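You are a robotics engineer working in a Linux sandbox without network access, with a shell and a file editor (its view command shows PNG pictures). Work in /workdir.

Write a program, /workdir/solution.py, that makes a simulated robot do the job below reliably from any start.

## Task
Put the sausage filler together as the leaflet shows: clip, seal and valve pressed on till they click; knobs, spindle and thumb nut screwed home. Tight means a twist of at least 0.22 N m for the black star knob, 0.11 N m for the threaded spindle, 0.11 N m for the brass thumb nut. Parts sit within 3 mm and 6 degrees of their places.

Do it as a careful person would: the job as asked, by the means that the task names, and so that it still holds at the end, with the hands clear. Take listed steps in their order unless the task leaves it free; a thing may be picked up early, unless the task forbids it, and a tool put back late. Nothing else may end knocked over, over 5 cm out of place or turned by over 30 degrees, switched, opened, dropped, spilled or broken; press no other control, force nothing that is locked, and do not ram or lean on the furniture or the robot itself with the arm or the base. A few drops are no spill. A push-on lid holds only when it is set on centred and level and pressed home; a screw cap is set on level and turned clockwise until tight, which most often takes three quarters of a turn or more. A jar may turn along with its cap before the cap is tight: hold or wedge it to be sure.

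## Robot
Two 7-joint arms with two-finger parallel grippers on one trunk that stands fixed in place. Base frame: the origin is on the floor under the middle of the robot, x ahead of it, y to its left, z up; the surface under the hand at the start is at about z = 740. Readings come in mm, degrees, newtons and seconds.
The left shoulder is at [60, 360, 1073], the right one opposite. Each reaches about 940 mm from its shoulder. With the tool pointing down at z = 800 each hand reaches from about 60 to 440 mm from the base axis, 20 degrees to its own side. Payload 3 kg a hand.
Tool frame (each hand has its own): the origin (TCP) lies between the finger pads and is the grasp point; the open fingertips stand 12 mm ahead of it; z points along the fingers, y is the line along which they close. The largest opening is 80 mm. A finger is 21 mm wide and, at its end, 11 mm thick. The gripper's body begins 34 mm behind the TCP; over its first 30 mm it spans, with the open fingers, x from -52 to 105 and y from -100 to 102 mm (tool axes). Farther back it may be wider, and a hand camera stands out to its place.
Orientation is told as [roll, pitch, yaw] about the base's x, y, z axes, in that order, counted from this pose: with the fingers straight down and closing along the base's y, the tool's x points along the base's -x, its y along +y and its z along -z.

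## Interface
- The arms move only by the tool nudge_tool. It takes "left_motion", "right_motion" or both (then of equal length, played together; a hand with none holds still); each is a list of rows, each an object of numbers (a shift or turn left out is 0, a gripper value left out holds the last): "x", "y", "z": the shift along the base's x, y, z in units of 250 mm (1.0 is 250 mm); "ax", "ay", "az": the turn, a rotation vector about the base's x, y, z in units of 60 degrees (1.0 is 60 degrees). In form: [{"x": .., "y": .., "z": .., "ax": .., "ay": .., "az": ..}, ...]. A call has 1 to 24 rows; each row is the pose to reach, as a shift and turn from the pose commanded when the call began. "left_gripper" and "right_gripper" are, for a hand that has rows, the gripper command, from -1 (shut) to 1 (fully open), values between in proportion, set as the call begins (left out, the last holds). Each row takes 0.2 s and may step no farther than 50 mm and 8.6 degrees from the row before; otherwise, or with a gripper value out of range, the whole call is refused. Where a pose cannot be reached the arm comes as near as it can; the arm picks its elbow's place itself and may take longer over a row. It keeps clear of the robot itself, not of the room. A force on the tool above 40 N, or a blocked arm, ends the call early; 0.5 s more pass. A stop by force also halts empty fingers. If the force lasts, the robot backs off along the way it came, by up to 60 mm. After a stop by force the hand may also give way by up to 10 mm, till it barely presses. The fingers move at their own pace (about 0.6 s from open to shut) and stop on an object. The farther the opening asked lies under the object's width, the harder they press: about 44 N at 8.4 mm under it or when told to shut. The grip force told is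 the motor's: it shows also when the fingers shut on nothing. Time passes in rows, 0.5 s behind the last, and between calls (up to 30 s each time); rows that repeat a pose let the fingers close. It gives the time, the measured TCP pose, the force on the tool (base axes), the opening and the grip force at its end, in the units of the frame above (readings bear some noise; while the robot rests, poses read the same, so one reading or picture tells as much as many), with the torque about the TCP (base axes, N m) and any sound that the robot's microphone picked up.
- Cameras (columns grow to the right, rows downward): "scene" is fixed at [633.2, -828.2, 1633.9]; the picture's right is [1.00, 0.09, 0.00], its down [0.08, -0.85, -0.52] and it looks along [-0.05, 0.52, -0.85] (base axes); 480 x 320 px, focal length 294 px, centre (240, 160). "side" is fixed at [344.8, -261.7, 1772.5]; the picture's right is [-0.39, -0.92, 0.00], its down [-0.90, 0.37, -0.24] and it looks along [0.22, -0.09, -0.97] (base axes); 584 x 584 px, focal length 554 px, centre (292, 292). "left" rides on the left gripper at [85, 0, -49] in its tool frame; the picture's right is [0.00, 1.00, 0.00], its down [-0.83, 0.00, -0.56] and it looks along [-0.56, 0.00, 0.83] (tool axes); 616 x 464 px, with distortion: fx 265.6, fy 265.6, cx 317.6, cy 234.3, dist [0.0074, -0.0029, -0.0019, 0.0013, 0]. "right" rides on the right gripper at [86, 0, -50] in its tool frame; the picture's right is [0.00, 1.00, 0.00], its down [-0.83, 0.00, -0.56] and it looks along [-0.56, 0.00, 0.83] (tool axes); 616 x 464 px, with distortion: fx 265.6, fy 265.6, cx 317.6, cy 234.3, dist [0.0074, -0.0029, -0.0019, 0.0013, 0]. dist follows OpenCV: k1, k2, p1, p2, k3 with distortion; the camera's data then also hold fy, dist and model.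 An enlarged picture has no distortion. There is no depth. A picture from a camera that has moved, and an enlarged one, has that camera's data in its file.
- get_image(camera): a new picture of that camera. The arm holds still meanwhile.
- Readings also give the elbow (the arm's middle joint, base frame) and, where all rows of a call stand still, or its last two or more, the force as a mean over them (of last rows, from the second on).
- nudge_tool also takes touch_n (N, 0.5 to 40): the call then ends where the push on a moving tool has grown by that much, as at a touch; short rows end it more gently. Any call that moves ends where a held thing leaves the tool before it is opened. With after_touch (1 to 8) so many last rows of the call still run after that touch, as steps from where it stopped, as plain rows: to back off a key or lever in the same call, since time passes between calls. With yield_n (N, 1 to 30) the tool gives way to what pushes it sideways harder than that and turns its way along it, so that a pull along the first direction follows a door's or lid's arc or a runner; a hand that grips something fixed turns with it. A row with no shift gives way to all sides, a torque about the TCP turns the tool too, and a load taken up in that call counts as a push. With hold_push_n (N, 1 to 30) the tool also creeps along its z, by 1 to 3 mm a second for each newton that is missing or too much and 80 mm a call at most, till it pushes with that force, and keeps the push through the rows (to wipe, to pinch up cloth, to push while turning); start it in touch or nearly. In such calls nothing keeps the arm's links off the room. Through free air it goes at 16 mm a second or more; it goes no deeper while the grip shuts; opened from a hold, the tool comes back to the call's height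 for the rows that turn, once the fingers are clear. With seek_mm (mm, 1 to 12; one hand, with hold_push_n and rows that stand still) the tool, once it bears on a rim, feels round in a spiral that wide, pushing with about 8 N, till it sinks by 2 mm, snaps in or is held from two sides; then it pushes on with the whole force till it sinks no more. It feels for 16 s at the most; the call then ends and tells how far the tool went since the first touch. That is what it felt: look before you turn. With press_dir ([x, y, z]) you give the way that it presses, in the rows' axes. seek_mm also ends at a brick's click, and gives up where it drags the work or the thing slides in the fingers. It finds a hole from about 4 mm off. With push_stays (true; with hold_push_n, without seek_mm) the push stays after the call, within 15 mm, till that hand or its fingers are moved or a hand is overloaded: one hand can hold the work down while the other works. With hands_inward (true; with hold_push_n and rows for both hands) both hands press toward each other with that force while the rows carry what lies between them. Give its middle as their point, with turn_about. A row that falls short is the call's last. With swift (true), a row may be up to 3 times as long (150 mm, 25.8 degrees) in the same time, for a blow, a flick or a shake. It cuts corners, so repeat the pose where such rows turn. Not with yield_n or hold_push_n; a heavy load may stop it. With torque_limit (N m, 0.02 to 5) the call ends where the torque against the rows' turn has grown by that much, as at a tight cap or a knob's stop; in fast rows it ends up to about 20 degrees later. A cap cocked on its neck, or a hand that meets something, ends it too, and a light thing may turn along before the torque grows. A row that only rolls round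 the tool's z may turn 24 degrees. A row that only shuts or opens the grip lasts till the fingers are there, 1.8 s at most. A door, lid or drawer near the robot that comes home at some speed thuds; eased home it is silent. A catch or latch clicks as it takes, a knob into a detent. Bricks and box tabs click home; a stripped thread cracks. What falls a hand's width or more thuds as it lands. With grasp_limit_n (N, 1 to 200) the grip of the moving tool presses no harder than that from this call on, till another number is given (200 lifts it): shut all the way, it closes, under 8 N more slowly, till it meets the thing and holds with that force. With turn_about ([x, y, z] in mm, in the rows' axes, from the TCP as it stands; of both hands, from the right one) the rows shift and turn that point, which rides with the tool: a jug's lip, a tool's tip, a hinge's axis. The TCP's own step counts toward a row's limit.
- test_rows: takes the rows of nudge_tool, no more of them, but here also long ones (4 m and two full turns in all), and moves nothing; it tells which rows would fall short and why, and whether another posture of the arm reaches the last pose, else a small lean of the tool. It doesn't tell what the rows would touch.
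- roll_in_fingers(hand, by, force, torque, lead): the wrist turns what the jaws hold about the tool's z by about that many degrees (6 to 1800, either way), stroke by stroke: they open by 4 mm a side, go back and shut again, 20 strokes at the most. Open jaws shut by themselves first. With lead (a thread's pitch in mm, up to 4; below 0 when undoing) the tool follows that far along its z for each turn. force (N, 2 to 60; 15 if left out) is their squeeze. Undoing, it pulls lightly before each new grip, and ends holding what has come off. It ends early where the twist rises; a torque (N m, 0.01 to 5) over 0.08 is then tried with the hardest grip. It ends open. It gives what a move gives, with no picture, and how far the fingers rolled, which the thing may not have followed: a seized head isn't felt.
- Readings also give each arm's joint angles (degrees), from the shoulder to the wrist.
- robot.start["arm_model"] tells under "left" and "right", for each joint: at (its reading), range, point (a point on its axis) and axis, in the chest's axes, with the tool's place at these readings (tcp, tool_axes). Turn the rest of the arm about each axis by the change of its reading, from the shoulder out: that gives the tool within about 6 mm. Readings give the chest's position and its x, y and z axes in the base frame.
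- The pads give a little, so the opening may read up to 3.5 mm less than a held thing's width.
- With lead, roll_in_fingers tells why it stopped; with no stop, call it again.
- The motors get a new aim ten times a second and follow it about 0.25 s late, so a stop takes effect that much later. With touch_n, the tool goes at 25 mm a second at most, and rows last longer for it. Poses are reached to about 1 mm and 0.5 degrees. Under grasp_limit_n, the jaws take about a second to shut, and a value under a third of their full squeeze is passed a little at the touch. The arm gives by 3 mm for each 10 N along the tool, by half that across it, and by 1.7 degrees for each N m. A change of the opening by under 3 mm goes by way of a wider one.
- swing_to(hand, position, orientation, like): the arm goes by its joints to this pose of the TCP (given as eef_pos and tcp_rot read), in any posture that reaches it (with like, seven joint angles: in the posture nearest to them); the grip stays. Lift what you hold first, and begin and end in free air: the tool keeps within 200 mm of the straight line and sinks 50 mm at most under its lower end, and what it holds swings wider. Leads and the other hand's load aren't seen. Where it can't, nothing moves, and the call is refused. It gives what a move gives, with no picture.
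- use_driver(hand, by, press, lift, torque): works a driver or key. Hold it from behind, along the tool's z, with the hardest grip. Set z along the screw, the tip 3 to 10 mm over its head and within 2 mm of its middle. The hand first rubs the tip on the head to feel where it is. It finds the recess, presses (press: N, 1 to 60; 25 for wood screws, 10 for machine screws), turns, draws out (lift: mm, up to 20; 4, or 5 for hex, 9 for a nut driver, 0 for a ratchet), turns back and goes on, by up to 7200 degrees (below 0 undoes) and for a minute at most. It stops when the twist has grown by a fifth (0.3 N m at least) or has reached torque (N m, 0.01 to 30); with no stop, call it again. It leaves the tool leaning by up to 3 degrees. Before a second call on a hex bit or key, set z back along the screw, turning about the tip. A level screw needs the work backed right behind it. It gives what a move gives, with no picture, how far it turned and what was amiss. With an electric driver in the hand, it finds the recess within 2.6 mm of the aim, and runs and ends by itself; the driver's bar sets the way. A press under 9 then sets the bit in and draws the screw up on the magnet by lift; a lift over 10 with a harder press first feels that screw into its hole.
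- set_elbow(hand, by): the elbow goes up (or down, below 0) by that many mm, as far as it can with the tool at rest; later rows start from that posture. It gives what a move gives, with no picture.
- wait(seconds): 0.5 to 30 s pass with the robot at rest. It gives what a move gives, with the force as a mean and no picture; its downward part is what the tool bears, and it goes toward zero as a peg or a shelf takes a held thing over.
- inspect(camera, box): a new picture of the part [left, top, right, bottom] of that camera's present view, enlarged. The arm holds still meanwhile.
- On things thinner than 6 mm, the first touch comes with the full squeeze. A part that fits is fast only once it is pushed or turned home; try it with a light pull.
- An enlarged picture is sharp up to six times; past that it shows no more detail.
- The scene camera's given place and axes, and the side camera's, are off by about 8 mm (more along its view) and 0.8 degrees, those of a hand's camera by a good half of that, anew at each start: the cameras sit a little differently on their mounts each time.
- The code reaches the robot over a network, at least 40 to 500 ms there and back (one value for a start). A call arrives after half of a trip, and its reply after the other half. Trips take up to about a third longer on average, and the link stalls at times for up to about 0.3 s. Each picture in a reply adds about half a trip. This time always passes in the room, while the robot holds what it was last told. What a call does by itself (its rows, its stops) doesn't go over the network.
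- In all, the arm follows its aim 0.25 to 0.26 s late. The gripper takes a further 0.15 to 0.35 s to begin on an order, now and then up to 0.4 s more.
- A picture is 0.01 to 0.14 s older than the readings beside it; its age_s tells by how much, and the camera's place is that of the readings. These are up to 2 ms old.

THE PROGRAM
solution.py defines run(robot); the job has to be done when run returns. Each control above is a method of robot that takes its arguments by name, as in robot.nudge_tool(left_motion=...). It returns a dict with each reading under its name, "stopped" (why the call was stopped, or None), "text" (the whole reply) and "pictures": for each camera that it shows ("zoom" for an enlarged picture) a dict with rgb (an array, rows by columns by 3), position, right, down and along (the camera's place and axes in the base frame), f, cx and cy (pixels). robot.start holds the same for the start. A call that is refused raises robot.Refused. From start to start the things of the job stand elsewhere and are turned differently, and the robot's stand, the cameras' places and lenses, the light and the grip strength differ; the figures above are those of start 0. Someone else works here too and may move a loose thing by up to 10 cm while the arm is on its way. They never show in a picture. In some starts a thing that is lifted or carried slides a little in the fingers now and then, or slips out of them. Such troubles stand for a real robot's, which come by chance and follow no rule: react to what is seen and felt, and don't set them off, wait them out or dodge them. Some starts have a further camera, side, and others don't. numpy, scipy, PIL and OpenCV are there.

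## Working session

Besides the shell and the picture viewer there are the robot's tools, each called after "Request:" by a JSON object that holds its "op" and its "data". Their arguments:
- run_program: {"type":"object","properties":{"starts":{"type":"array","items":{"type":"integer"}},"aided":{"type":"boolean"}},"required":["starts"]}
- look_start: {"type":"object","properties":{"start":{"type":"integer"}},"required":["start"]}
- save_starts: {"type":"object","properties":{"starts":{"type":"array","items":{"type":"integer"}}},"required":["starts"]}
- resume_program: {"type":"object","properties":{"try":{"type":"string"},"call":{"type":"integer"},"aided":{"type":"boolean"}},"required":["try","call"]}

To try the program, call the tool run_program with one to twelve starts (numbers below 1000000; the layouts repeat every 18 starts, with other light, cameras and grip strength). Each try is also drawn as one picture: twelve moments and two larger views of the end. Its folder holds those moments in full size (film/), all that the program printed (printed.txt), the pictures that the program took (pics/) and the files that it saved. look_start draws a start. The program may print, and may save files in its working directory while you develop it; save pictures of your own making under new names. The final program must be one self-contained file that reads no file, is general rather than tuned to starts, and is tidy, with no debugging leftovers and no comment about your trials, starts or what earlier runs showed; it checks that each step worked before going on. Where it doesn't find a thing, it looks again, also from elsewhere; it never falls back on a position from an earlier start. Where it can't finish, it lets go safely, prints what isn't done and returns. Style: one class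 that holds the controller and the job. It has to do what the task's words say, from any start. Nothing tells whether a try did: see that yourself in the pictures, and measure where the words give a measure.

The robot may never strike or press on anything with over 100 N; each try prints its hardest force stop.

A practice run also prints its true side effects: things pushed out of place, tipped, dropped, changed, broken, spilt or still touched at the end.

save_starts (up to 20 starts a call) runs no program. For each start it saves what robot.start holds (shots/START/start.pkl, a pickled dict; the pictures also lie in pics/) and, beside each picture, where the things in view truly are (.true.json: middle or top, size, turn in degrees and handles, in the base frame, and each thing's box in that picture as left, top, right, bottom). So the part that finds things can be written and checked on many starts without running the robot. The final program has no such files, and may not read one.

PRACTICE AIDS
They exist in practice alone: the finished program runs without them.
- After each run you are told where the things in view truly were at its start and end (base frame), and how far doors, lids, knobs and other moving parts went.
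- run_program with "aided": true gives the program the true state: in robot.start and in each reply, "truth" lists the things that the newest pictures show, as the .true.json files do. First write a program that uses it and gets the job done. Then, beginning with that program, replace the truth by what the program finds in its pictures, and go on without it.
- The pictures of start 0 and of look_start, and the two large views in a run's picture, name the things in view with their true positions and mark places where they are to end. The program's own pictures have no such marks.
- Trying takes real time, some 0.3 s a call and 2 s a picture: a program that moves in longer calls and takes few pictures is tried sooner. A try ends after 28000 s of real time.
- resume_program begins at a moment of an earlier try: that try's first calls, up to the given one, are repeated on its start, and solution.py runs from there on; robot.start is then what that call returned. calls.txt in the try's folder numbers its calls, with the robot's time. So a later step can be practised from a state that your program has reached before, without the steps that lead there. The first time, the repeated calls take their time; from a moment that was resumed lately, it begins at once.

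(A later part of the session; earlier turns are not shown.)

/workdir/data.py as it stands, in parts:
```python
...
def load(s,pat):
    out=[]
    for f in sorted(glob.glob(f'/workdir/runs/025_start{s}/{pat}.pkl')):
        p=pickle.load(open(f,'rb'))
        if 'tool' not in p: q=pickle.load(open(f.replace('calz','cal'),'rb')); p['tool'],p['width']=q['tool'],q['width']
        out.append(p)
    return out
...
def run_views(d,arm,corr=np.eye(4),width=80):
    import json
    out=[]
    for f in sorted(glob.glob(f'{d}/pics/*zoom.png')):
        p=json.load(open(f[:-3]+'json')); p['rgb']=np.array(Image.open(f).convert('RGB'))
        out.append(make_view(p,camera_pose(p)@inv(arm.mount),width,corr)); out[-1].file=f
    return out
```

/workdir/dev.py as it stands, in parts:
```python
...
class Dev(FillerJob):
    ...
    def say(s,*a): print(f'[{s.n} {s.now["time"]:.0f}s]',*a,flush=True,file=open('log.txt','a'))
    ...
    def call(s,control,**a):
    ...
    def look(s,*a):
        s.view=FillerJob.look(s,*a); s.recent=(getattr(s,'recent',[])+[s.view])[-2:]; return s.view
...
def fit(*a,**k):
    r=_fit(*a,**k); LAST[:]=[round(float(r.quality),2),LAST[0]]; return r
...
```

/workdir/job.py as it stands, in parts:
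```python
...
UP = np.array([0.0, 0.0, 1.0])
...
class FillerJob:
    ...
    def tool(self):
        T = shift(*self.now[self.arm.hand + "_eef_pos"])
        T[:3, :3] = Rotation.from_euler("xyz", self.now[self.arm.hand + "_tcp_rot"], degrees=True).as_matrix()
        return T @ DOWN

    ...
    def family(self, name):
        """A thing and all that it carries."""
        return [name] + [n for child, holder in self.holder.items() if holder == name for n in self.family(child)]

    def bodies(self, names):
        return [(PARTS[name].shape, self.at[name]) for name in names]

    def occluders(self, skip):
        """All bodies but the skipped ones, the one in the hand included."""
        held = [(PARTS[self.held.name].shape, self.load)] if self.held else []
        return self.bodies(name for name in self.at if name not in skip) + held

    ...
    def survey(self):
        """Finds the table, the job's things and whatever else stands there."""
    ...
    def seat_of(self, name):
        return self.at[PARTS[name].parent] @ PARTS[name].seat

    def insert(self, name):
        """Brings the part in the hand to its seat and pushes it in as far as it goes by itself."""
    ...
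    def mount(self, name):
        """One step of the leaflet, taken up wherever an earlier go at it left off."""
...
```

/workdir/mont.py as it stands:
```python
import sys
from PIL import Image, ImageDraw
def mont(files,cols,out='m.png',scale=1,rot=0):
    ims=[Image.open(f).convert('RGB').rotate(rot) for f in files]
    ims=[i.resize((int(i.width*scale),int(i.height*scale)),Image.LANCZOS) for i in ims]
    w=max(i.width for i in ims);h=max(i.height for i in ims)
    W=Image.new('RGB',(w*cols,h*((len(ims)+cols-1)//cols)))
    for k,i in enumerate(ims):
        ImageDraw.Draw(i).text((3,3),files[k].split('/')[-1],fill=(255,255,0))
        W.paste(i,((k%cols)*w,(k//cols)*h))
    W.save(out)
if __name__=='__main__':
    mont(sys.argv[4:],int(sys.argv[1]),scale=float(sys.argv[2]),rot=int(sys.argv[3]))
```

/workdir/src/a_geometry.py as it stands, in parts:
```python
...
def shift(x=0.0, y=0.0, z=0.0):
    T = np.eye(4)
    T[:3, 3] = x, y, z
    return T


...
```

View /workdir/m.png

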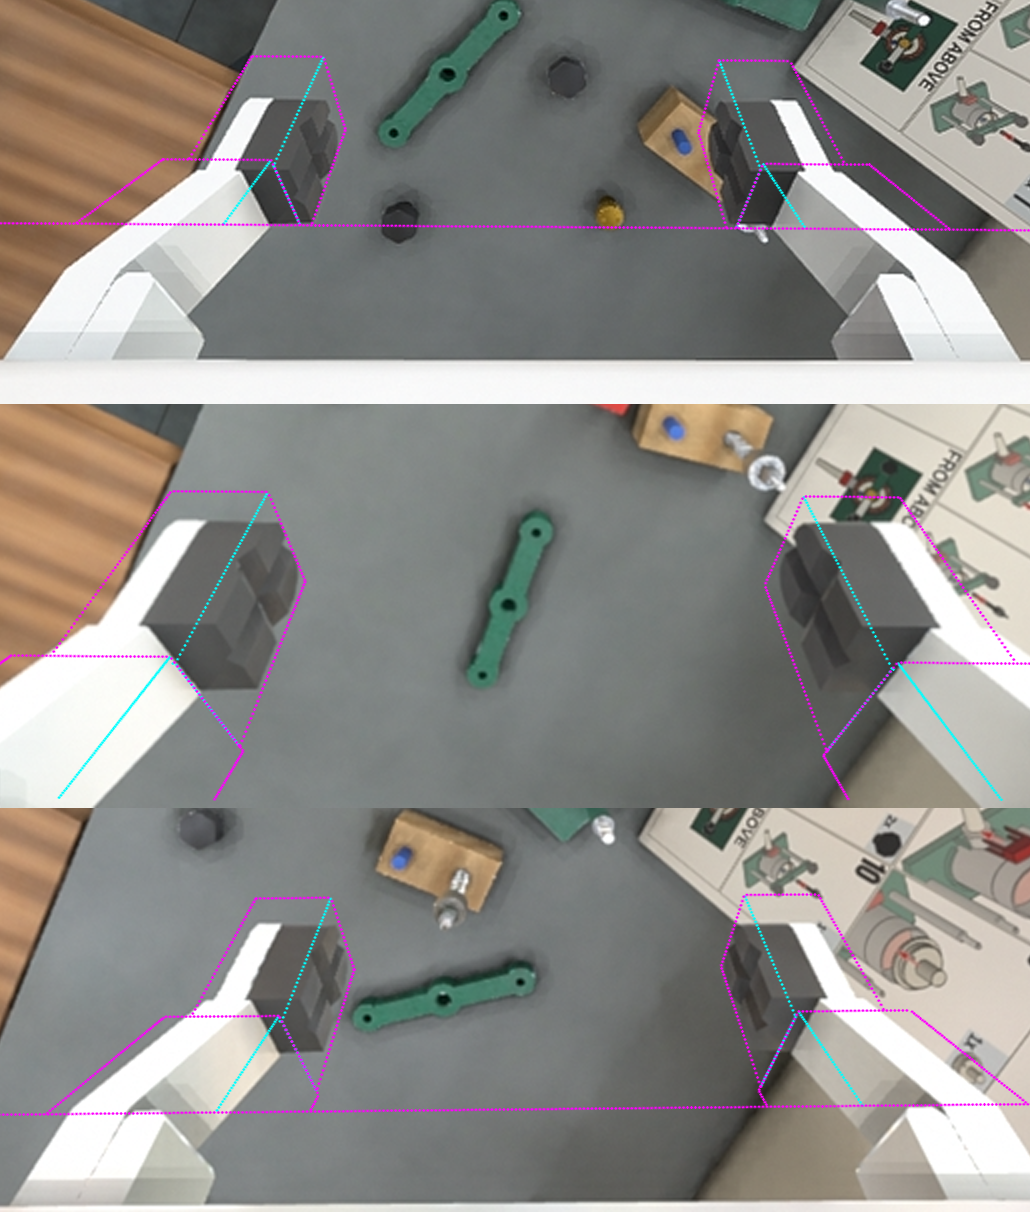

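```bash
cd /workdir && cat solution.py && sed -n '205,217p' runs/029_start12/calls.txt | tr '\n' ';' && cat > solution.py <<'E'
import sys; sys.path.insert(0,'/workdir')
from dev import *
def run(robot):
    s=Dev(robot,'/workdir/runs/029_start12/state_183_piston.pkl'); s.now.update(robot.start)
    s.at.pop('piston'); s.held=Record(name='piston',grip=inv(s.seat_of('piston')@shift(z=37))@s.tool,width=20.6)
    cum=np.zeros(3); ref=[None]
    def rel(*shifts,**k):
        rows=[dict(zip('xyz',map(float,np.array(v)/250))) for v in shifts]
        s.call('nudge_tool',right_motion=rows,**k); cum[:]+=shifts[-1]
    def gauge(tag):
        v=s.look(s.at['barrel'][:3,3]+100*UP,240); f=s.family('base')
        r=fit([v],s.bodies(f),s.at['base'],(5,5,5,0,0,0),(5,3,2,1.2,1,1),s.occluders(f))
        true=s.tool[:3,3]-r.motion[:3,3]
        if ref[0] is None: ref[0]=true-cum
        s.say(f'{tag:12s} cum',cum,'true-cmd',true-ref[0]-cum,'read-true',r.motion[:3,3],s.now['right_tcp_rot'])
    rel((0,0,10),(0,0,20),(0,0,30)); gauge('up30')
    rng=np.random.default_rng(0)
    for k in range(4):
        d=np.r_[rng.normal(0,1.5,2),0]
        rel(d); gauge('side')
        rel(*[(0,0,-z) for z in (2,4,6,8,10)],touch_n=8); gauge('down')
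        rel((0,0,5),(0,0,10)); gauge('up')
    for k in range(5):
        d=np.r_[rng.normal(0,1.5,2),0]
        rel(d+(0,0,8),d+(0,0,8),d+(0,0,4),d); gauge('side loop')
        rel(*[(0,0,-z) for z in (2,4,6,8,10)],touch_n=8); gauge('down')
        rel((0,0,9),(0,0,18),(0,0,18),(0,0,14),(0,0,10)); gauge('up loop')
    s.call('wait',seconds=3); gauge('wait')
    s.call('wait',seconds=10); gauge('wait')
E
```

```text
import os
os.environ['OMP_NUM_THREADS']=os.environ['OPENBLAS_NUM_THREADS']='1'
import sys; sys.path.insert(0,'/workdir')
from dev import *
def run(robot):
    j=Dev(robot)
    try: j.run()
    except Exception: traceback.print_exc(file=sys.stdout); j.dump_clean('fail')
    j.say('real',time.time()-j.t0,'cpu',time.process_time())
205 386.1 s nudge_tool;206 387.3 s nudge_tool;207 388.6 s nudge_tool;208 390.3 s nudge_tool;209 392.3 s nudge_tool;210 392.9 s inspect;211 395.8 s nudge_tool;212 399.5 s nudge_tool;213 401.1 s nudge_tool;214 402.9 s nudge_tool;215 403.3 s inspect;216 404.1 s inspect;217 406.0 s nudge_tool;
```

Request:
{"op": "resume_program", "data": {"try": "029_start12", "call": 214, "aided": true}}

```text
start 12: the program ran to its end; ended at 501 s after 60 calls; force stops 0; side effects: none; picture: runs/030_start12/film.png
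truly, at the start (base frame, mm): green filler base middle [595.0, -169.0, 819.0], turned -98.0 degrees; filled steel barrel middle [490.0, 100.0, 790.0], turned -31.0 degrees; white nozzle middle [350.0, -89.0, 754.0], turned 85.0 degrees; white piston middle [334.0, 91.0, 760.0], turned -109.0 degrees; green bridge bar middle [399.0, -251.0, 747.0], turned -80.0 degrees; crank middle [408.0, -530.0, 762.0], turned -130.0 degrees; red nozzle clip middle [294.0, -275.0, 764.0], turned -32.0 degrees; orange seal ring middle [458.0, -86.0, 744.0], turned 165.0 degrees; blue air valve middle [457.0, -403.0, 781.0], turned -102.0 degrees; black star knob middle [276.0, -38.0, 753.0], turned -174.0 degrees; black star knob middle [626.0, -401.0, 753.0], turned -43.0 degrees; threaded spindle middle [508.0, -414.0, 803.0], turned -102.0 degrees; brass thumb nut middle [473.0, -200.0, 751.0], turned 58.0 degrees; spindle block middle [486.0, -409.0, 757.0], turned -102.0 degrees; black crown knob middle [448.0, 315.0, 753.0], turned -90.0 degrees; sausage filler leaflet middle [801.0, -222.0, 873.0], turned -86.0 degrees
truly, at the end (base frame, mm): green filler base middle [595.0, -169.0, 819.0], turned -98.0 degrees; filled steel barrel middle [575.0, -167.0, 810.0], turned -97.0 degrees; white nozzle middle [434.0, -158.0, 754.0], turned 69.0 degrees; white piston middle [324.0, 91.0, 760.0], turned -106.0 degrees; green bridge bar middle [399.0, -251.0, 747.0], turned -80.0 degrees; crank middle [408.0, -530.0, 762.0], turned -130.0 degrees; red nozzle clip middle [299.0, -266.0, 764.0], turned -29.0 degrees; orange seal ring middle [458.0, -86.0, 744.0], turned 165.0 degrees; blue air valve middle [457.0, -403.0, 781.0], turned -102.0 degrees; black star knob middle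 [276.0, -38.0, 753.0], turned -174.0 degrees; black star knob middle [626.0, -401.0, 753.0], turned -43.0 degrees; threaded spindle middle [508.0, -414.0, 803.0], turned -102.0 degrees; brass thumb nut middle [472.0, -200.0, 751.0], turned 58.0 degrees; sausage filler leaflet middle [801.0, -222.0, 873.0], turned -86.0 degrees; spindle block middle [486.0, -409.0, 757.0], turned -102.0 degrees; white chopping board middle [423.0, 765.0, 745.0], turned -90.0 degrees
```

```bash
cd /workdir && cut -c1-150 runs/030_start12/log.txt | head -40; grep -rh "commanded pose" runs/00*/printed.txt runs/01*/printed.txt | head -2 | cut -c1-500
```

```text
[185 414s] up30         cum [ 0.  0. 30.] true-cmd [0. 0. 0.] read-true [-0.1  0.1  0.9] [-1.3, 1.0, 48.5]
[187 416s] side         cum [ 0.2 -0.2 30. ] true-cmd [-0.1  0.3 -0.1] read-true [-0.1 -0.   1. ] [-1.3, 1.1, 48.2]
[189 419s] down         cum [ 0.2 -0.2 20. ] true-cmd [2.1 0.5 0.1] read-true [-0.7 -0.2  0.4] [-1.3, 1.1, 48.2]
[191 421s] up           cum [ 0.2 -0.2 30. ] true-cmd [ 1.1 -0.3  3. ] read-true [-0.7  0.6 -0.5] [-1.3, 1.1, 48.5]
[193 423s] side         cum [ 1.1 -0.  30. ] true-cmd [ 0.2 -0.4  1.5] read-true [-0.3  0.6  0.4] [-1.3, 1.1, 48.3]
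[195 426s] down         cum [ 1.1 -0.  20. ] true-cmd [ 1.  -0.4  0.7] read-true [-0.2 -0.2  0.9] [-1.3, 1.0, 48.3]
[197 428s] up           cum [ 1.1 -0.  30. ] true-cmd [1.9 0.8 0.2] read-true [-0.5 -0.4  0.4] [-1.3, 1.0, 48.4]
[199 430s] side         cum [ 0.3  0.5 30. ] true-cmd [ 0.9  0.6 -0.3] read-true [-1.2 -1.2  0.6] [-1.3, 1.0, 48.2]
[201 433s] down         cum [ 0.3  0.5 20. ] true-cmd [1.3 1.1 0.5] read-true [-0.6 -0.1  0.9] [-1.3, 1.0, 48.2]
[203 435s] up           cum [ 0.3  0.5 30. ] true-cmd [ 1.  -0.3  2.4] read-true [-0.7  0.3  0.6] [-1.4, 1.0, 48.4]
[205 437s] side         cum [ 2.3  1.9 30. ] true-cmd [0.8 1.7 2. ] read-true [-0.9 -1.3  0.8] [-1.3, 1.0, 48.3]
[207 440s] down         cum [ 2.3  1.9 20. ] true-cmd [-0.  -0.4  2. ] read-true [0.4 0.3 0.7] [-1.3, 1.0, 48.3]
[209 442s] up           cum [ 2.3  1.9 30. ] true-cmd [ 2.2 -0.1  1.4] read-true [-1.3 -0.5  1. ] [-1.4, 1.0, 48.4]
[211 445s] side loop    cum [ 1.2  0.  30. ] true-cmd [0.2 0.6 3.5] read-true [-0.8  0.2 -0.2] [-1.3, 1.1, 48.4]
[213 447s] down         cum [ 1.2  0.  20. ] true-cmd [0.  0.4 0.8] read-true [-0.6 -0.7  0.4] [-1.2, 1.0, 48.2]
[215 450s] up loop      cum [ 1.2  0.  30. ] true-cmd [ 1.2  1.2 -0.7] read-true [0.  0.1 1.2] [-1.3, 1.1, 48.4]
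[217 453s] side loop    cum [ 0.3  0.1 30. ] true-cmd [ 0.7 -0.1  2.1] read-true [-0.5 -0.1 -0.1] [-1.3, 1.1, 48.3]
[219 456s] down         cum [ 0.3  0.1 20. ] true-cmd [1.4 0.5 0.4] read-true [ 0.3 -0.4  1.1] [-1.3, 1.1, 48.3]
[221 458s] up loop      cum [ 0.3  0.1 30. ] true-cmd [ 1.2 -0.9  2.3] read-true [-1.4 -0.3  0.2] [-1.3, 1.1, 48.3]
[223 461s] side loop    cum [-3.2 -0.2 30. ] true-cmd [ 0.7 -1.1  0.5] read-true [0.2 0.6 0.8] [-1.3, 1.1, 48.3]
[225 464s] down         cum [-3.2 -0.2 20. ] true-cmd [ 1.5  0.9 -0.1] read-true [-0.1 -0.5  1.2] [-1.3, 1.1, 48.3]
[227 466s] up loop      cum [-3.2 -0.2 30. ] true-cmd [-0.1 -1.   0.7] read-true [-0.4  0.9  0.5] [-1.2, 1.1, 48.4]
[229 469s] side loop    cum [-5.  -1.3 30. ] true-cmd [ 1.2 -1.8  2. ] read-true [0.  0.5 0.2] [-1.2, 1.1, 48.5]
[231 472s] down         cum [-5.  -1.3 20. ] true-cmd [-0.4  0.6  4.4] read-true [ 0.3 -0.1 -1. ] [-1.2, 1.1, 48.5]
[233 475s] up loop      cum [-5.  -1.3 30. ] true-cmd [0.5 0.9 0.4] read-true [-0.4 -1.4  1.1] [-1.2, 1.1, 48.4]
[235 477s] side loop    cum [-5.9 -1.8 30. ] true-cmd [ 0.6 -0.   1.1] read-true [-0.8 -0.4  0.6] [-1.3, 1.1, 48.3]
[237 480s] down         cum [-5.9 -1.8 20. ] true-cmd [1.2 0.9 1.8] read-true [ 0.2 -0.6  0.9] [-1.3, 1.2, 48.3]
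[239 483s] up loop      cum [-5.9 -1.8 30. ] true-cmd [ 0.8 -1.4  0.8] read-true [-0.5  0.2  0.7] [-1.4, 1.0, 48.4]
[241 488s] wait         cum [-5.9 -1.8 30. ] true-cmd [ 0.8 -1.4  0.9] read-true [-0.5  0.2  0.5] [-1.4, 1.0, 48.4]
[243 500s] wait         cum [-5.9 -1.8 30. ] true-cmd [ 0.8 -1.4  0.8] read-true [-0.5  0.2  0.6] [-1.4, 1.0, 48.4]
in [ 673.7 -223.2  834.1] [-0.1, 0.6, -45.6] F [0.3, -0.4, 0.3] M [0.02, 0.02, 0.0] w 39.9 0.0 stops so far: 1, the hardest at 40 N | stopped in row 8 (right hand): the force on the tool passed its limit at 40 N (the readings are from after the stop); the commanded pose is now the measured one
in [ 674.2 -223.   827.5] [0.5, -0.8, -47.4] F [-1.1, -0.4, -0.3] M [-0.05, 0.0, 0.03] w 39.9 0.0 stops so far: 2, the hardest at 40 N | stopped in row 3 (right hand): the force on the tool passed its limit at 40 N (the readings are from after the stop); the commanded pose is now the measured one
```

```bash
cd /workdir && cp sol_full.py solution.py; cat > sec.sh <<'E'
# sec.sh RUN_DIR_SUFFIX FROM TO [lines]: one section of a log, compact
d=$(ls -d runs/*_start$1 | tail -1); echo "--- $d"
grep -v "grip change" $d/log.txt | awk "/===== $2/{p=1} /===== $3/{p=0} p" | sed 's/stopped in row//; s/nudge_tool//; s/the right tool went since the first touch//; s/  */ /g; s/hold_push_n/push/; s/tilt 0.0\/0$//' | cut -c1-${5:-150} | head -${4:-40}
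E
for s in 0 2 5 6 8 15 16 17 14; do sh sec.sh $s clip piston 30 | grep -E -- "---|'|review|TROUBLE|pick clip" | tail -7; done
```

```text
--- runs/029_start0
[134 233s] pick clip right w37.4 twist -52 lean 25
[166 278s] [ 671.4 -275.3 822.6] w 37.2 {'touch_n': 5} 17 TOUCH
[167 284s] [ 669.1 -272.9 814.1] w 37.2 {'push': 10, 'seek_mm': 4} : [-1.2, 3.0, -7.4] | 4 (right hand): it sank and bears again, or is held from two 
[168 288s] [ 670.8 -270.9 811.8] w 37.2 {'touch_n': 20} 14 TOUCH
[172 292s] #22 review clip [ 669.7 -273.5 766. ] q0.87 err [ -2.3 2.5 -10. ] yaw -1.5 tilt 0.0/5
--- runs/029_start2
[401 696s] pick clip right w37.4 twist 6 lean 25
[437 739s] [ 727.3 -277.8 810.7] w 37.2 {'touch_n': 5} heard: snap | 23 TOUCH
[441 742s] #55 review clip [ 727.4 -276.3 768.9] q0.94 err [-0.6 -0.3 0.9] yaw 0.1 
--- runs/029_start5
[131 210s] pick clip right w17.5 twist -44 lean 0
[150 238s] [ 600.4 -423.1 782.3] w 17.7 {'touch_n': 5} 6 TOUCH
[154 240s] pick clip right w37.4 twist -115 lean 25
[185 280s] [ 735.3 -158.1 810.4] w 37.0 {'touch_n': 5} heard: snap | 21 TOUCH
[189 283s] #26 review clip [ 736. -159.1 765.5] q0.99 err [ 2. -0.1 -2.5] yaw 1.1 
--- runs/029_start6
[178 292s] pick clip right w37.4 twist 88 lean 33
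[205 340s] [ 623.6 -250.3 808.7] w 37.1 {'touch_n': 5} heard: snap | 23 TOUCH
[209 344s] #26 review clip [ 624.9 -251.3 768. ] q0.98 err [-1.1 -2.3 -0. ] yaw -0.6 
[420 664s] [ 509.8 -283.4 814. ] w 37.6 {'push': 10, 'seek_mm': 4} : [0.2, 2.1, -6.9] | 4 (right hand): it sank and bears again, or is held from two s
[421 668s] [ 509.9 -278.3 808.8] w 37.4 {'touch_n': 20} 15 TOUCH
[425 672s] #56 review clip [ 511.2 -286.4 767.6] q0.71 err [-0.8 1.6 -7.4] yaw -3.3 tilt 0.0/6
[425 672s] !!!!! TROUBLE the clip does not sit in its place
[427 675s] pick clip right w37.4 twist 35 lean 33
[454 707s] [ 511.2 -284.2 813.1] w 37.8 {'touch_n': 5} 17 TOUCH
[455 713s] [ 511.3 -284.8 802.4] w 37.7 {'push': 10, 'seek_mm': 4} : [-0.1, -0.4, -10.3] | heard: snap | 4 (right hand): it sank and bears again, or i
--- runs/029_start15
[160 298s] pick clip right w37.4 twist -18 lean 33
[185 342s] [ 680.5 -250.2 813.4] w 37.4 {'touch_n': 5} heard: snap | 17 TOUCH
[189 346s] #26 review clip [ 680.5 -249.8 766.7] q0.97 err [ 0.5 -0.8 -1.3] yaw 0.3 
--- runs/029_start16
[278 453s] pick clip right w37.4 twist 51 lean 33
[306 490s] [ 693.2 -300.2 827. ] w 37.2 {'touch_n': 5} 13 TOUCH
[307 493s] [ 692.3 -298.7 810.2] w 37.2 {'push': 10, 'seek_mm': 4} : [-0.4, 0.3, -0.8] | heard: snap | 4 (right hand): it sank and bears again, or is 
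[311 496s] #41 review clip [ 694.1 -298.7 767.7] q0.97 err [ 0.1 0.3 -0.3] yaw -0.6 
[175 316s] pick clip right w37.4 twist -103 lean 33
[206 368s] [ 672.2 -220.8 827.9] w 37.2 {'touch_n': 5} 13 TOUCH
[207 375s] [ 667.5 -219.1 820.1] w 37.2 {'push': 10, 'seek_mm': 4} : [-4.5, 0.1, -8.6] | 4 (right hand): it sank and bears again, or is held from two 
[217 388s] [ 669.4 -223. 828.5] w 37.2 {'touch_n': 5} 14 TOUCH
[218 407s] [ 666.6 -217.7 801.4] w 37.2 {'push': 10, 'seek_mm': 5} : [-4.6, 4.9, -6.4]
[219 410s] [ 667.2 -217. 802.7] w 36.9 {'touch_n': 20} 11 TOUCH
[223 414s] #28 review clip [ 672. -221.5 767.1] q0.81 err [-0. -1.5 0.1] yaw -0.2 
--- runs/029_start14
[194 399s] pick clip right w37.4 twist 115 lean 33
[197 405s] !!!!! TROUBLE not in sight where it was: nut, clip
[212 430s] pick clip right w37.4 twist 110 lean 33
[236 477s] [ 687.5 -180.9 829. ] w 37.9 {'touch_n': 5} 14 TOUCH
[237 480s] [ 689.2 -180.9 811. ] w 37.9 {'push': 10, 'seek_mm': 4} : [0.0, -0.3, -16.5] | heard: snap | 4 (right hand): it sank and bears again, or is
[241 484s] #32 review clip [ 687.9 -179.4 767.9] q0.93 err [ 0.9 0.6 -0.1] yaw -0.2 
```

```bash
cd /workdir && python3 mont.py 3 0.8 0 runs/029_start0/o020_*.jpg runs/029_start0/o022_*.jpg runs/029_start12/o020_*.jpg runs/029_start12/o022_*.jpg runs/029_start17/o028_*.jpg runs/029_start5/o026_*.jpg; sh sec.sh 0 clip piston 30 | tail -9;  sh sec.sh 17 nozzle clip 30 | tail -16
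```

```text
[152 257s] #18 load clip [ 649.8 -689. 768.7] q0.82 err [-0.3 -1.2 -3.4] yaw -0.8 tilt 5.5/0
[163 271s] #19 filler base [ 687.8 -338.5 738. ] q0.52 err [ 0.2 0.1 -2. ] yaw 0.4 
[163 271s] #20 load clip [ 668.8 -267.9 804.6] q0.92 err [ 0.7 3.6 -3.7] yaw -0.7 tilt 8.5/6
[166 278s] [ 671.4 -275.3 822.6] w 37.2 {'touch_n': 5} 17 TOUCH
[167 284s] [ 669.1 -272.9 814.1] w 37.2 {'push': 10, 'seek_mm': 4} : [-1.2, 3.0, -7.4] | 4 (right hand): it sank and bears again, or is held from two 
[168 288s] [ 670.8 -270.9 811.8] w 37.2 {'touch_n': 20} 14 TOUCH
[172 292s] #21 filler base [ 689.1 -338.1 738. ] q0.87 err [ 1.4 0.6 -2. ] yaw 0.2 
[172 292s] off home 0.8
[172 292s] #22 review clip [ 669.7 -273.5 766. ] q0.87 err [ -2.3 2.5 -10. ] yaw -1.5 tilt 0.0/5
--- runs/029_start17
[116 232s] ===== nozzle real 307s
[117 232s] pick nozzle right w19.3 twist 28 lean 14
[121 241s] #13 measure nozzle [451.4 -44. 756. ] q0.75 err [ 0.7 1.4 -1.4] yaw -0.3 tilt 96.8/97
[137 261s] #14 load nozzle [449.9 -44.7 788.3] q0.95 err [-0.7 1.8 -0.5] yaw 6.0 tilt 97.7/97
[148 276s] #15 filler base [ 730.3 -249.1 739.1] q0.58 err [ 3.3 -0.4 -0.9] yaw -0.3 
[148 276s] #16 load nozzle [ 639.3 -206.7 781.2] q0.98 err [ 0.2 0.7 -0.4] yaw 151.4 tilt 89.1/89
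[155 288s] [ 638. -206.8 782.4] w 19.3 {'touch_n': 8} 16 TOUCH
[156 294s] [ 636.9 -208.4 782.6] w 19.2 {'push': 10, 'seek_mm': 4} : [-0.7, -1.6, 0.1] | 4 (right hand): it sank and bears again, or is held from two 
[165 302s] #17 filler base [ 730.3 -248.8 739.1] q0.71 err [ 3.3 -0.2 -0.9] yaw -0.8 
[165 302s] #18 load nozzle [ 644.3 -211.3 781.6] q0.88 err [ 1.2 0. -0. ] yaw 67.5 tilt 91.2/90
[169 309s] [ 619.4 -196.9 782.2] w 19.2 {'touch_n': 8} 6 TOUCH
[170 312s] [ 640.1 -205.4 782.2] w 19.2 {'push': 10, 'seek_mm': 5} : [17.6, -8.6, -0.7] | 4 (right hand): it sank and bears again, or is held from two
[174 316s] #19 filler base [ 730.3 -248.6 739.1] q0.65 err [ 3.2 0.1 -0.9] yaw -0.2 
[174 316s] off home 2.1
[174 316s] #20 review nozzle [ 671.1 -221.1 781.9] q0.55 err [ 2. -1.7 0.9] yaw 36.5 tilt 90.0/91
```

View /workdir/m.png

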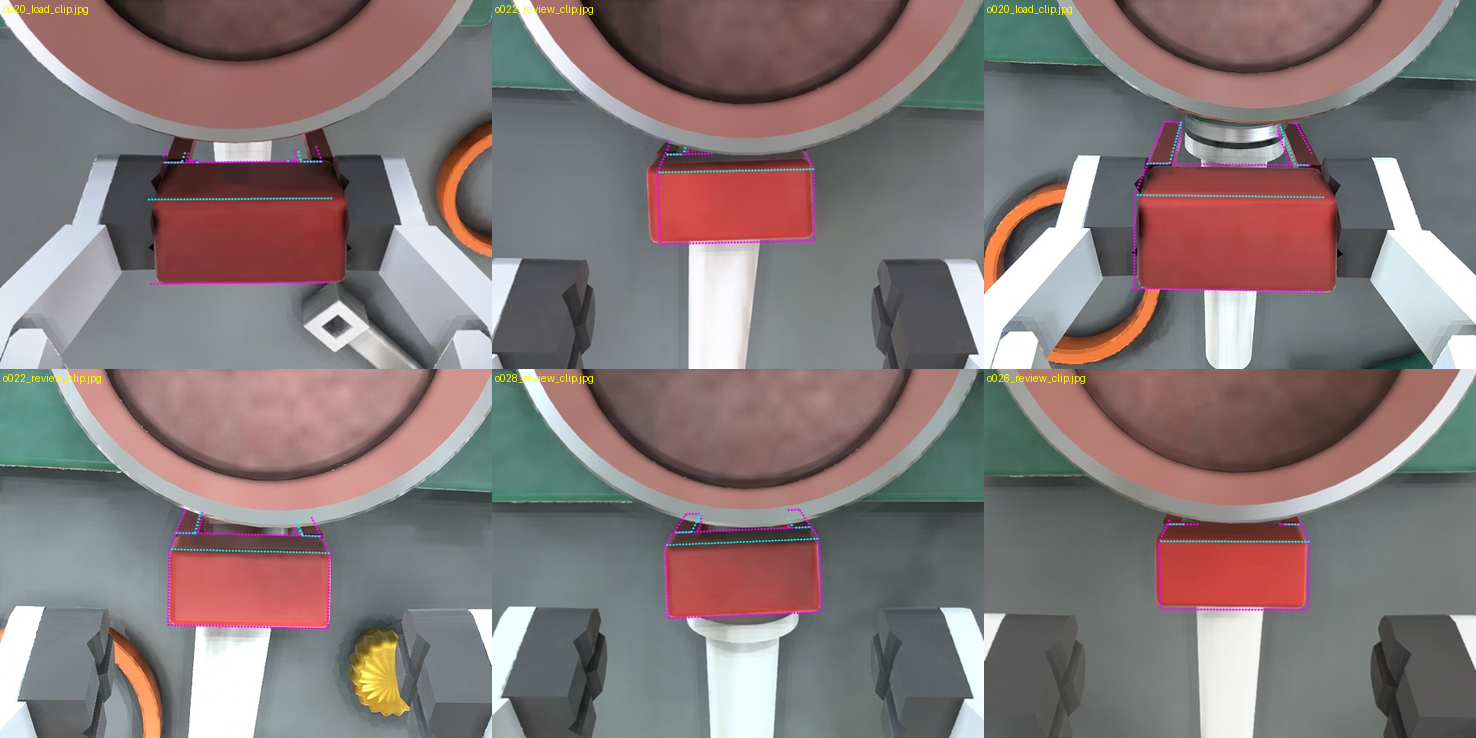

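```bash
cd /workdir && sh sec.sh 9 barrel nozzle 14 260; sh sec.sh 1 nozzle clip 26; sh sec.sh 14 barrel nozzle 40 | tail -18; sh sec.sh 16 barrel nozzle 80 | grep -B9 -A3 TROUBLE | head -30
```

```text
--- runs/029_start9
[40 94s] ===== barrel real 152s
[44 101s] #1 measure barrel [828.5 108.4 740. ] q0.99 err [ 1.6 -1.3 -0. ] yaw -0.3 
[45 101s] test_rows [ 249. 699.6 1133. ] w 79.9 {} left hand would fall short: row 1, 2, 3 (row 1: the arm would meet the other arm; short by 87.0 mm and 2.0 degrees; no clear posture reaches the last pose from here; it does with the tool turned by [-11.0, -10
[46 101s] test_rows [ 249. 699.6 1133. ] w 79.9 {} left hand would fall short: row 2, 3, 4 (row 2: the arm would meet the other arm; short by 89.0 mm and 18.0 degrees; no clear posture reaches the last pose from here; it does with the tool turned by [10.0, -11
[47 101s] test_rows [ 249. 699.6 1133. ] w 79.9 {} left hand would fall short: row 2, 3, 4 (row 2: the arm would meet the other arm; short by 94.0 mm and 17.0 degrees; no clear posture reaches the last pose from here; it does with the tool turned by [4.0, -15.
[48 101s] test_rows [ 249. 699.6 1133. ] w 79.9 {} left hand would fall short: row 2, 3, 4 (row 2: the arm would meet the other arm; short by 106.0 mm and 17.0 degrees; no clear posture reaches the last pose from here; it does with the tool turned by [7.0, -13
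[49 101s] test_rows [ 249. 699.6 1133. ] w 79.9 {} left hand would fall short: row 2, 3, 4 (row 2: the arm would meet the other arm; short by 119.0 mm and 17.0 degrees; no clear posture reaches the last pose from here; it does with the tool turned by [10.0, -1
[50 101s] test_rows [ 249. 699.6 1133. ] w 79.9 {} left hand would fall short: row 1, 2, 3, 4 (row 1: the arm would meet the other arm; short by 69.0 mm and 9.0 degrees; no clear posture reaches the last pose from here; it does with the tool turned by [4.0, -1
[51 101s] test_rows [ 249. 699.6 1133. ] w 79.9 {} left hand would fall short: row 1, 2, 3 (row 1: the arm would meet the other arm; short by 87.0 mm and 2.0 degrees; no clear posture reaches the last pose from here; it does with the tool turned by [4.0, -15.0
[52 101s] test_rows [ 249. 699.6 1133. ] w 79.9 {} left hand would fall short: row 2, 3, 4 (row 2: the arm would meet the other arm; short by 89.0 mm and 18.0 degrees; no clear posture reaches the last pose from here; it does with the tool turned by [4.0, -15.
[52 101s] !!!!! TROUBLE there is no way to take the barrel
[53 108s] ===== barrel real 174s
[56 110s] #2 measure barrel [827.6 108.3 740. ] q0.97 err [ 0.8 -1.4 -0. ] yaw -0.0 
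[57 110s] test_rows [ 249. 699.5 1133. ] w 79.9 {} left hand would fall short: row 1, 2, 3 (row 1: the arm would meet the other arm; short by 99.0 mm and 2.0 degrees; no clear posture reaches the last pose from here; it does with the tool turned by [-11.0, -10
--- runs/029_start1
[125 197s] ===== nozzle real 278s
[126 197s] pick nozzle right w20 twist -126 lean 0
[130 204s] #13 measure nozzle [ 425.7 -276.2 756.7] q0.91 err [-1. -0.2 -0.7] yaw 0.6 tilt 96.8/97
[137 212s] #14 load nozzle [ 426.7 -278.1 790.2] q1.00 err [ 1.5 -0.8 1.1] yaw 9.7 tilt 96.4/97
[137 212s] set down [ 479. -597.5 756.7]
[141 218s] #15 load nozzle [ 479.1 -604.9 775.5] q0.92 err [-1.3 -8.1 1.7] yaw 25.0 tilt 105.8/111
[143 221s] [ 482. -572.4 758. ] w 19.2 {'touch_n': 5} 7 TOUCH
[146 224s] #16 measure nozzle [ 472.7 -588.8 756.7] q0.93 err [ 0.3 -0. -0.7] yaw 79.1 tilt 96.8/97
[147 224s] pick nozzle right w19.3 twist 78 lean 14
[152 234s] #17 measure nozzle [ 473.5 -590.2 756.7] q0.97 err [ 1. -1.4 -0.7] yaw 79.1 tilt 96.8/97
[162 245s] #18 load nozzle [ 473.5 -589.4 789.3] q0.89 err [ 0.1 0.4 -0.5] yaw 79.2 tilt 97.8/97
[173 257s] #19 filler base [ 649.6 -187. 738.8] q0.68 err [ 2.1 1.1 -1.2] yaw 0.4 
[173 257s] #20 load nozzle [ 551.3 -190.6 781. ] q0.86 err [ 0.8 0.8 -1.2] yaw 92.2 tilt 90.3/89
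[179 263s] [ 523.8 -193.2 784.2] w 18.7 {'touch_n': 8} 8 TOUCH
[180 282s] [ 548.3 -192.2 791.1] w 18.6 {'push': 10, 'seek_mm': 4} : [1.7, -1.1, 6.2]
[184 286s] #21 filler base [ 648. -187.4 738.8] q0.58 err [ 0.5 0.6 -1.2] yaw 0.5 
[184 286s] #22 review nozzle [ 580.8 -190.2 780.3] q0.26 err [-0.6 -3.6 -0.7] yaw 89.9 tilt 90.0/92
[184 286s] !!!!! TROUBLE the nozzle is not to be seen in its place
[185 289s] SEARCH nozzle
[192 297s] ===== nozzle real 369s
[193 297s] pick clip right w37.4 twist -76 lean 0
[197 309s] #23 measure clip [ 534.3 -288.6 740. ] q0.97 err [ 1.3 -2.6 -0. ] yaw 0.2 
[208 320s] #24 load clip [ 532.8 -288.6 770.6] q0.77 err [ 2.4 -1.8 -1.4] yaw 0.0 tilt 1.5/0
[208 320s] set down [ 450. -525. 740.]
[212 325s] #25 load clip [ 448.9 -525.3 766.2] q0.89 err [ 1.2 -0.6 0.2] yaw 0.5 tilt 1.1/2
[214 329s] [ 449.1 -524.8 781.6] w 37.2 {'touch_n': 5} 8 TOUCH
[119 250s] #12 filler base [ 643.2 -127.2 739.9] q0.64 err [ 0.5 1.8 -0.1] yaw 0.1 
[119 250s] #13 load barrel [ 645.6 -123.4 790.8] q0.79 err [1.7 1.7 1.8] yaw 13.2 tilt 2.6/3
[124 260s] [626.9 -91.6 857.5] w 3.9 {'touch_n': 8} 14 TOUCH
[125 277s] [628.3 -94.7 856.5] w 4.0 {'push': 10, 'seek_mm': 5} : [2.1, -3.0, -1.6]
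[130 281s] #14 filler base [ 643.4 -127.6 739.9] q0.58 err [ 0.6 1.5 -0.1] yaw 0.0 
[130 281s] #15 load barrel [ 645.6 -127.1 788.8] q0.91 err [0.2 2.6 0. ] yaw 12.0 tilt 1.4/0
[137 292s] [627.2 -93.4 857.6] w 4.1 {'touch_n': 8} 14 TOUCH
[138 310s] [627.4 -98.2 853.2] w 4.6 {'push': 10, 'seek_mm': 6} : [0.4, -3.0, -2.7]
[139 312s] !!!!! TROUBLE the barrel does not go in
[140 315s] ===== barrel real 365s
[151 326s] #16 filler base [ 643.1 -127.5 739.9] q0.55 err [ 0.3 1.5 -0.1] yaw 0.1 
[151 326s] #17 load barrel [ 643. -128. 789.2] q0.91 err [-1.1 1.5 0.2] yaw 8.0 tilt 0.0/1
[152 332s] [626.9 -93.5 856.9] w 3.7 {'touch_n': 8} 15 TOUCH
[153 338s] [623.6 -93.2 849.7] w 3.6 {'push': 10, 'seek_mm': 4} : [-3.4, 1.1, -7.6] | 4 (right hand): it sank and bears again, or is held from two sid
[157 341s] #18 filler base [ 643.5 -128.3 739.9] q0.61 err [ 0.7 0.7 -0.1] yaw 0.1 
[157 341s] off home 1.9
[157 341s] #19 review barrel [ 643.8 -128.5 759.9] q0.96 err [ 0.7 1. -0.1] yaw 2.2 
[160 348s] #20 measure barrel [ 644.4 -129.6 759.9] q0.86 err [ 0.8 -0.5 -0.1] yaw -0.4 
[175 281s] [ 793.3 -265.6 859. ] w 3.9 {'touch_n': 8} 13 TOUCH
[176 299s] [ 791.3 -266.6 856.8] w 4.0 {'push': 10, 'seek_mm': 4} : [-0.9, -1.0, -2.4]
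[183 304s] #18 filler base [ 761.3 -284.4 739.7] q0.95 err [ 1.7 -0.3 -0.3] yaw -0.2 
[183 304s] #19 load barrel [ 756.4 -276.9 791. ] q1.00 err [1.1 1.5 2.2] yaw -10.4 tilt 5.4/5
[190 313s] [ 793.4 -264.6 856.6] w 4.4 {'touch_n': 8} 14 TOUCH
[191 330s] [ 796.3 -267.4 852. ] w 4.9 {'push': 10, 'seek_mm': 5} : [2.4, -3.9, -5.7]
[195 334s] #20 filler base [ 760.2 -285. 739.7] q0.53 err [ 0.6 -0.9 -0.3] yaw -0.3 
[195 334s] off home 6.9
[195 334s] #21 review barrel [ 759.8 -285.4 766.6] q0.66 err [1.1 1. 1.6] yaw -7.7 tilt 0.0/6
[195 334s] !!!!! TROUBLE the barrel does not sit in its place
[196 337s] ===== barrel real 424s
[199 342s] #22 measure barrel [ 759.3 -288.7 766.6] q0.51 err [ 0.7 -2.7 1.6] yaw -5.5 tilt 0.0/6
[200 342s] pick barrel right w3.6 twist 53 lean 0
```

```bash
cd /workdir && sh sec.sh 17 piston seal 16; sh sec.sh 17 barrel nozzle 60 | grep -B6 -A6 TROUBLE | head -16; sh sec.sh 2 barrel nozzle 60 | grep -E "pivot|measure base|TROUBLE|SEARCH"; sh sec.sh 0 barrel nozzle 60 | grep -E "pivot|measure base|TROUBLE|SEARCH";  sh sec.sh 6 barrel nozzle 60 | grep -E "pivot|measure base|TROUBLE|SEARCH"; sh sec.sh 14 piston seal 80 | grep -E -B2 "TROUBLE" | head -20
```

```text
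--- runs/029_start17
[223 414s] ===== piston real 465s
[228 427s] #29 measure piston [580.1 131.3 739.3] q0.88 err [ 2.1 -0.7 -0.7] yaw -0.1 
[229 427s] pick piston right w20.6 twist -116 lean 0
[234 434s] #30 measure piston [580.1 130.4 739.3] q0.82 err [ 2.1 -1.6 -0.7] yaw 1.7 
[242 446s] #31 load piston [578.6 132.1 773. ] q0.71 err [2.7 0.4 1. ] yaw 1.7 tilt 3.9/0
[251 459s] #32 filler base [ 729.4 -248.7 739.1] q0.53 err [ 2.4 -0.1 -0.9] yaw -0.9 
[251 459s] #33 load piston [ 731.5 -248.7 868.5] q0.96 err [-0.8 0.6 2.4] yaw 0.9 tilt 4.3/4
[258 468s] [ 733.8 -246.7 893.5] w 20.4 {'touch_n': 5} 3 TOUCH
[259 475s] [ 730.9 -246. 862.6] w 20.4 {'push': 10, 'seek_mm': 4} : [-2.7, 1.7, -30.0] | 4 (right hand): it sank and bears again, or is held from two 
[263 479s] #34 filler base [ 730.3 -248.5 739.1] q0.50 err [ 3.3 0.1 -0.9] yaw -0.6 
[263 479s] off home 27.2
[263 479s] #35 review piston [ 731.1 -247.9 856.3] q0.45 err [ 2.1 -0.9 26.3] yaw 1.6 
[263 479s] !!!!! TROUBLE the piston does not sit in its place
[264 483s] ===== piston real 507s
[267 486s] #36 measure piston [ 731.1 -247.9 856.3] q0.41 err [ 2.1 -0.9 26.3] yaw 1.6 
[267 486s] !!!!! TROUBLE the piston is not where it was
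[45 111s] #1 measure bridge [ 595.1 -286. 739.3] q0.79 err [ 1.1 2. -0.7] yaw 0.0 
[57 126s] #2 load bridge [ 594.2 -286.4 767.7] q0.62 err [-29.5 7.2 4.7] yaw 23.5 tilt 5.6/7
[57 126s] set down [ 550. -750. 739.3]
[61 138s] #3 load bridge [ 549.2 -749.9 763.3] q0.62 err [-29.9 6.1 5.3] yaw 24.0 tilt 0.7/2
[63 142s] [ 549.4 -821.9 752.8] w 25.8 {'touch_n': 5} 6 TOUCH
[66 146s] #4 measure bridge [ 550. -750. 739.3] q0.21 err [-31. 5. -0.7] yaw 24.1 
[66 146s] !!!!! TROUBLE the bridge is not where it was
[67 149s] SEARCH bridge
[75 163s] ===== barrel real 220s
[79 176s] #5 measure barrel [728.9 73.4 739.3] q0.63 err [ 1.1 1.9 -0.7] yaw -0.1 
[80 176s] pick barrel right w3.6 twist 37 lean 0
[85 185s] #6 measure barrel [727.1 71.4 739.3] q0.90 err [-0.8 0.1 -0.7] yaw -0.9 
[99 203s] #7 load barrel [725.9 71.2 771.9] q0.86 err [-0.1 -0.9 -0.2] yaw -1.2 tilt 1.2/0
[41 97s] pivot -1.0 [ 768.3 -195.9] -10
[63 124s] #2 measure base [ 764.7 -191.8 739.2] q0.89 err [ 0.7 1.6 -0.8] yaw -0.0 
[63 124s] pivot 1.0 [ 719.7 -248. ] -60
[65 127s] !!!!! TROUBLE not in sight where it was: nut, base
[66 130s] SEARCH base
[75 138s] SEARCH nut
[107 184s] pivot 1.0 [ 755.2 -214.5] -26
[131 212s] #8 measure base [ 755.9 -215.8 740.9] q0.90 err [-0.7 1.2 0.9] yaw 0.5 
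[39 98s] pivot 1.0 [ 695.6 -334.6] -167
[58 124s] #2 measure base [ 687.9 -338. 738. ] q0.86 err [ 0.2 0.7 -2. ] yaw 0.5 
[39 100s] pivot 1.0 [ 611.4 -238.4] 14
[61 130s] #2 measure base [ 613.8 -235.7 740. ] q0.96 err [-1.4 0.6 -0. ] yaw -0.8 
[61 130s] pivot -1.0 [ 610.2 -212.3] -3
[78 154s] #4 measure base [ 608.2 -211.5 740. ] q0.90 err [ 1.5 -0. -0. ] yaw -0.8 
[78 154s] pivot 1.0 [ 607.6 -187.8] 13
[99 181s] #6 measure base [ 610.7 -186.1 740. ] q0.92 err [ 0.5 0.3 -0. ] yaw -0.2 
[308 610s] [ 653.8 -129. 890.2] w 20.9 {'touch_n': 5} 4 TOUCH
[309 628s] [ 651.6 -133.6 887.8] w 20.9 {'push': 10, 'seek_mm': 6} : [-2.8, -4.6, -2.1]
[310 629s] !!!!! TROUBLE the piston does not go in
--
[350 706s] [ 655.1 -127.6 889. ] w 20.9 {'touch_n': 5} 3 TOUCH
[351 724s] [ 652.3 -132. 888.7] w 21.0 {'push': 10, 'seek_mm': 6} : [-2.8, -4.2, -0.1]
[352 725s] !!!!! TROUBLE the piston does not go in
--
[389 799s] [ 657.9 -127.3 888.6] w 21.0 {'touch_n': 5} 3 TOUCH
[390 816s] [ 659.8 -131.7 887.4] w 21.0 {'push': 10, 'seek_mm': 6} : [2.3, -4.3, 0.4]
[391 818s] !!!!! TROUBLE the piston does not go in
--
[433 894s] #58 filler base [ 643.8 -128.1 739.9] q0.54 err [ 1. 0.9 -0.1] yaw 0.2 
[433 894s] #59 load piston [ 643.4 -130.3 868.8] q0.42 err [-25.4 -4.2 7.8] yaw -1.2 tilt 0.6/2
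[439 902s] !!!!! TROUBLE the arm falls short
--
[450 915s] #61 load piston [ 641. -130.7 869.4] q0.45 err [-27.8 -4.4 8.4] yaw -2.1 tilt 1.1/2
[456 923s] [ 674. -122.1 888.6] w 21.2 {} stops so far: 1, the hardest at 42 N | 1 (right hand): the force on the tool passed its limit at 42 N (the r
[456 923s] !!!!! TROUBLE the hand met something
```

```bash
cd /workdir && export OMP_NUM_THREADS=1 && cp -r src src_v2 && cat > t_grip.py <<'E'
from data import *
rays=[]; ims=[]
for d in sorted(glob.glob('runs/029_start*')):
    st=pickle.load(open(glob.glob(d+'/state_*survey.pkl')[0],'rb')); arm=st['arms']['right']
    vs=run_views(d,arm,arm.correction)[:5]; M=arm.mount@arm.correction
    col=np.mean([v.rgb[:,300:340].astype(float).mean((1,2)) for v in vs],0); g=np.diff(col)
    k=385+g[385:].argmax()+1
    r=M[:3,:3]@np.array([0,(k-arm.centre[1])/arm.f,1])
    z=lambda x:M[2,3]+r[2]/r[0]*(x-M[0,3])
    print(d[9:],M[:3,3],'row',k,'step %.0f'%g[k-1],'z at x=10,20,30: %.1f %.1f %.1f'%(z(10),z(20),z(30)))
E
python3 t_grip.py
```

```text
start0 [ 89.87  -0.33 -48.69] row 389 step 4 z at x=10,20,30: -10.8 -15.5 -20.3
start1 [ 75.99  -1.08 -47.73] row 444 step 4 z at x=10,20,30: -27.4 -30.5 -33.6
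start12 [ 94.78  -2.86 -56.75] row 418 step 4 z at x=10,20,30: -23.9 -27.8 -31.6
start14 [ 84.41  -2.01 -51.51] row 454 step 2 z at x=10,20,30: -30.5 -33.3 -36.1
start15 [ 88.08  -6.51 -50.56] row 386 step 4 z at x=10,20,30: -12.5 -17.4 -22.2
start16 [ 84.35  -1.54 -46.65] row 387 step 3 z at x=10,20,30: -10.4 -15.3 -20.1
start17 [ 84.83   4.2  -50.68] row 403 step 3 z at x=10,20,30: -17.8 -22.2 -26.6
start2 [ 89.96   2.45 -62.13] row 440 step 82 z at x=10,20,30: -35.5 -38.9 -42.2
start5 [ 73.72   0.1  -39.38] row 398 step 2 z at x=10,20,30: -10.9 -15.4 -19.9
start6 [ 91.55  -0.72 -55.38] row 457 step 56 z at x=10,20,30: -32.1 -34.9 -37.8
start8 [ 90.04  -3.62 -45.08] row 439 step 5 z at x=10,20,30: -19.2 -22.4 -25.7
start9 [ 81.17  -0.56 -44.91] row 425 step 3 z at x=10,20,30: -18.3 -22.0 -25.7
```

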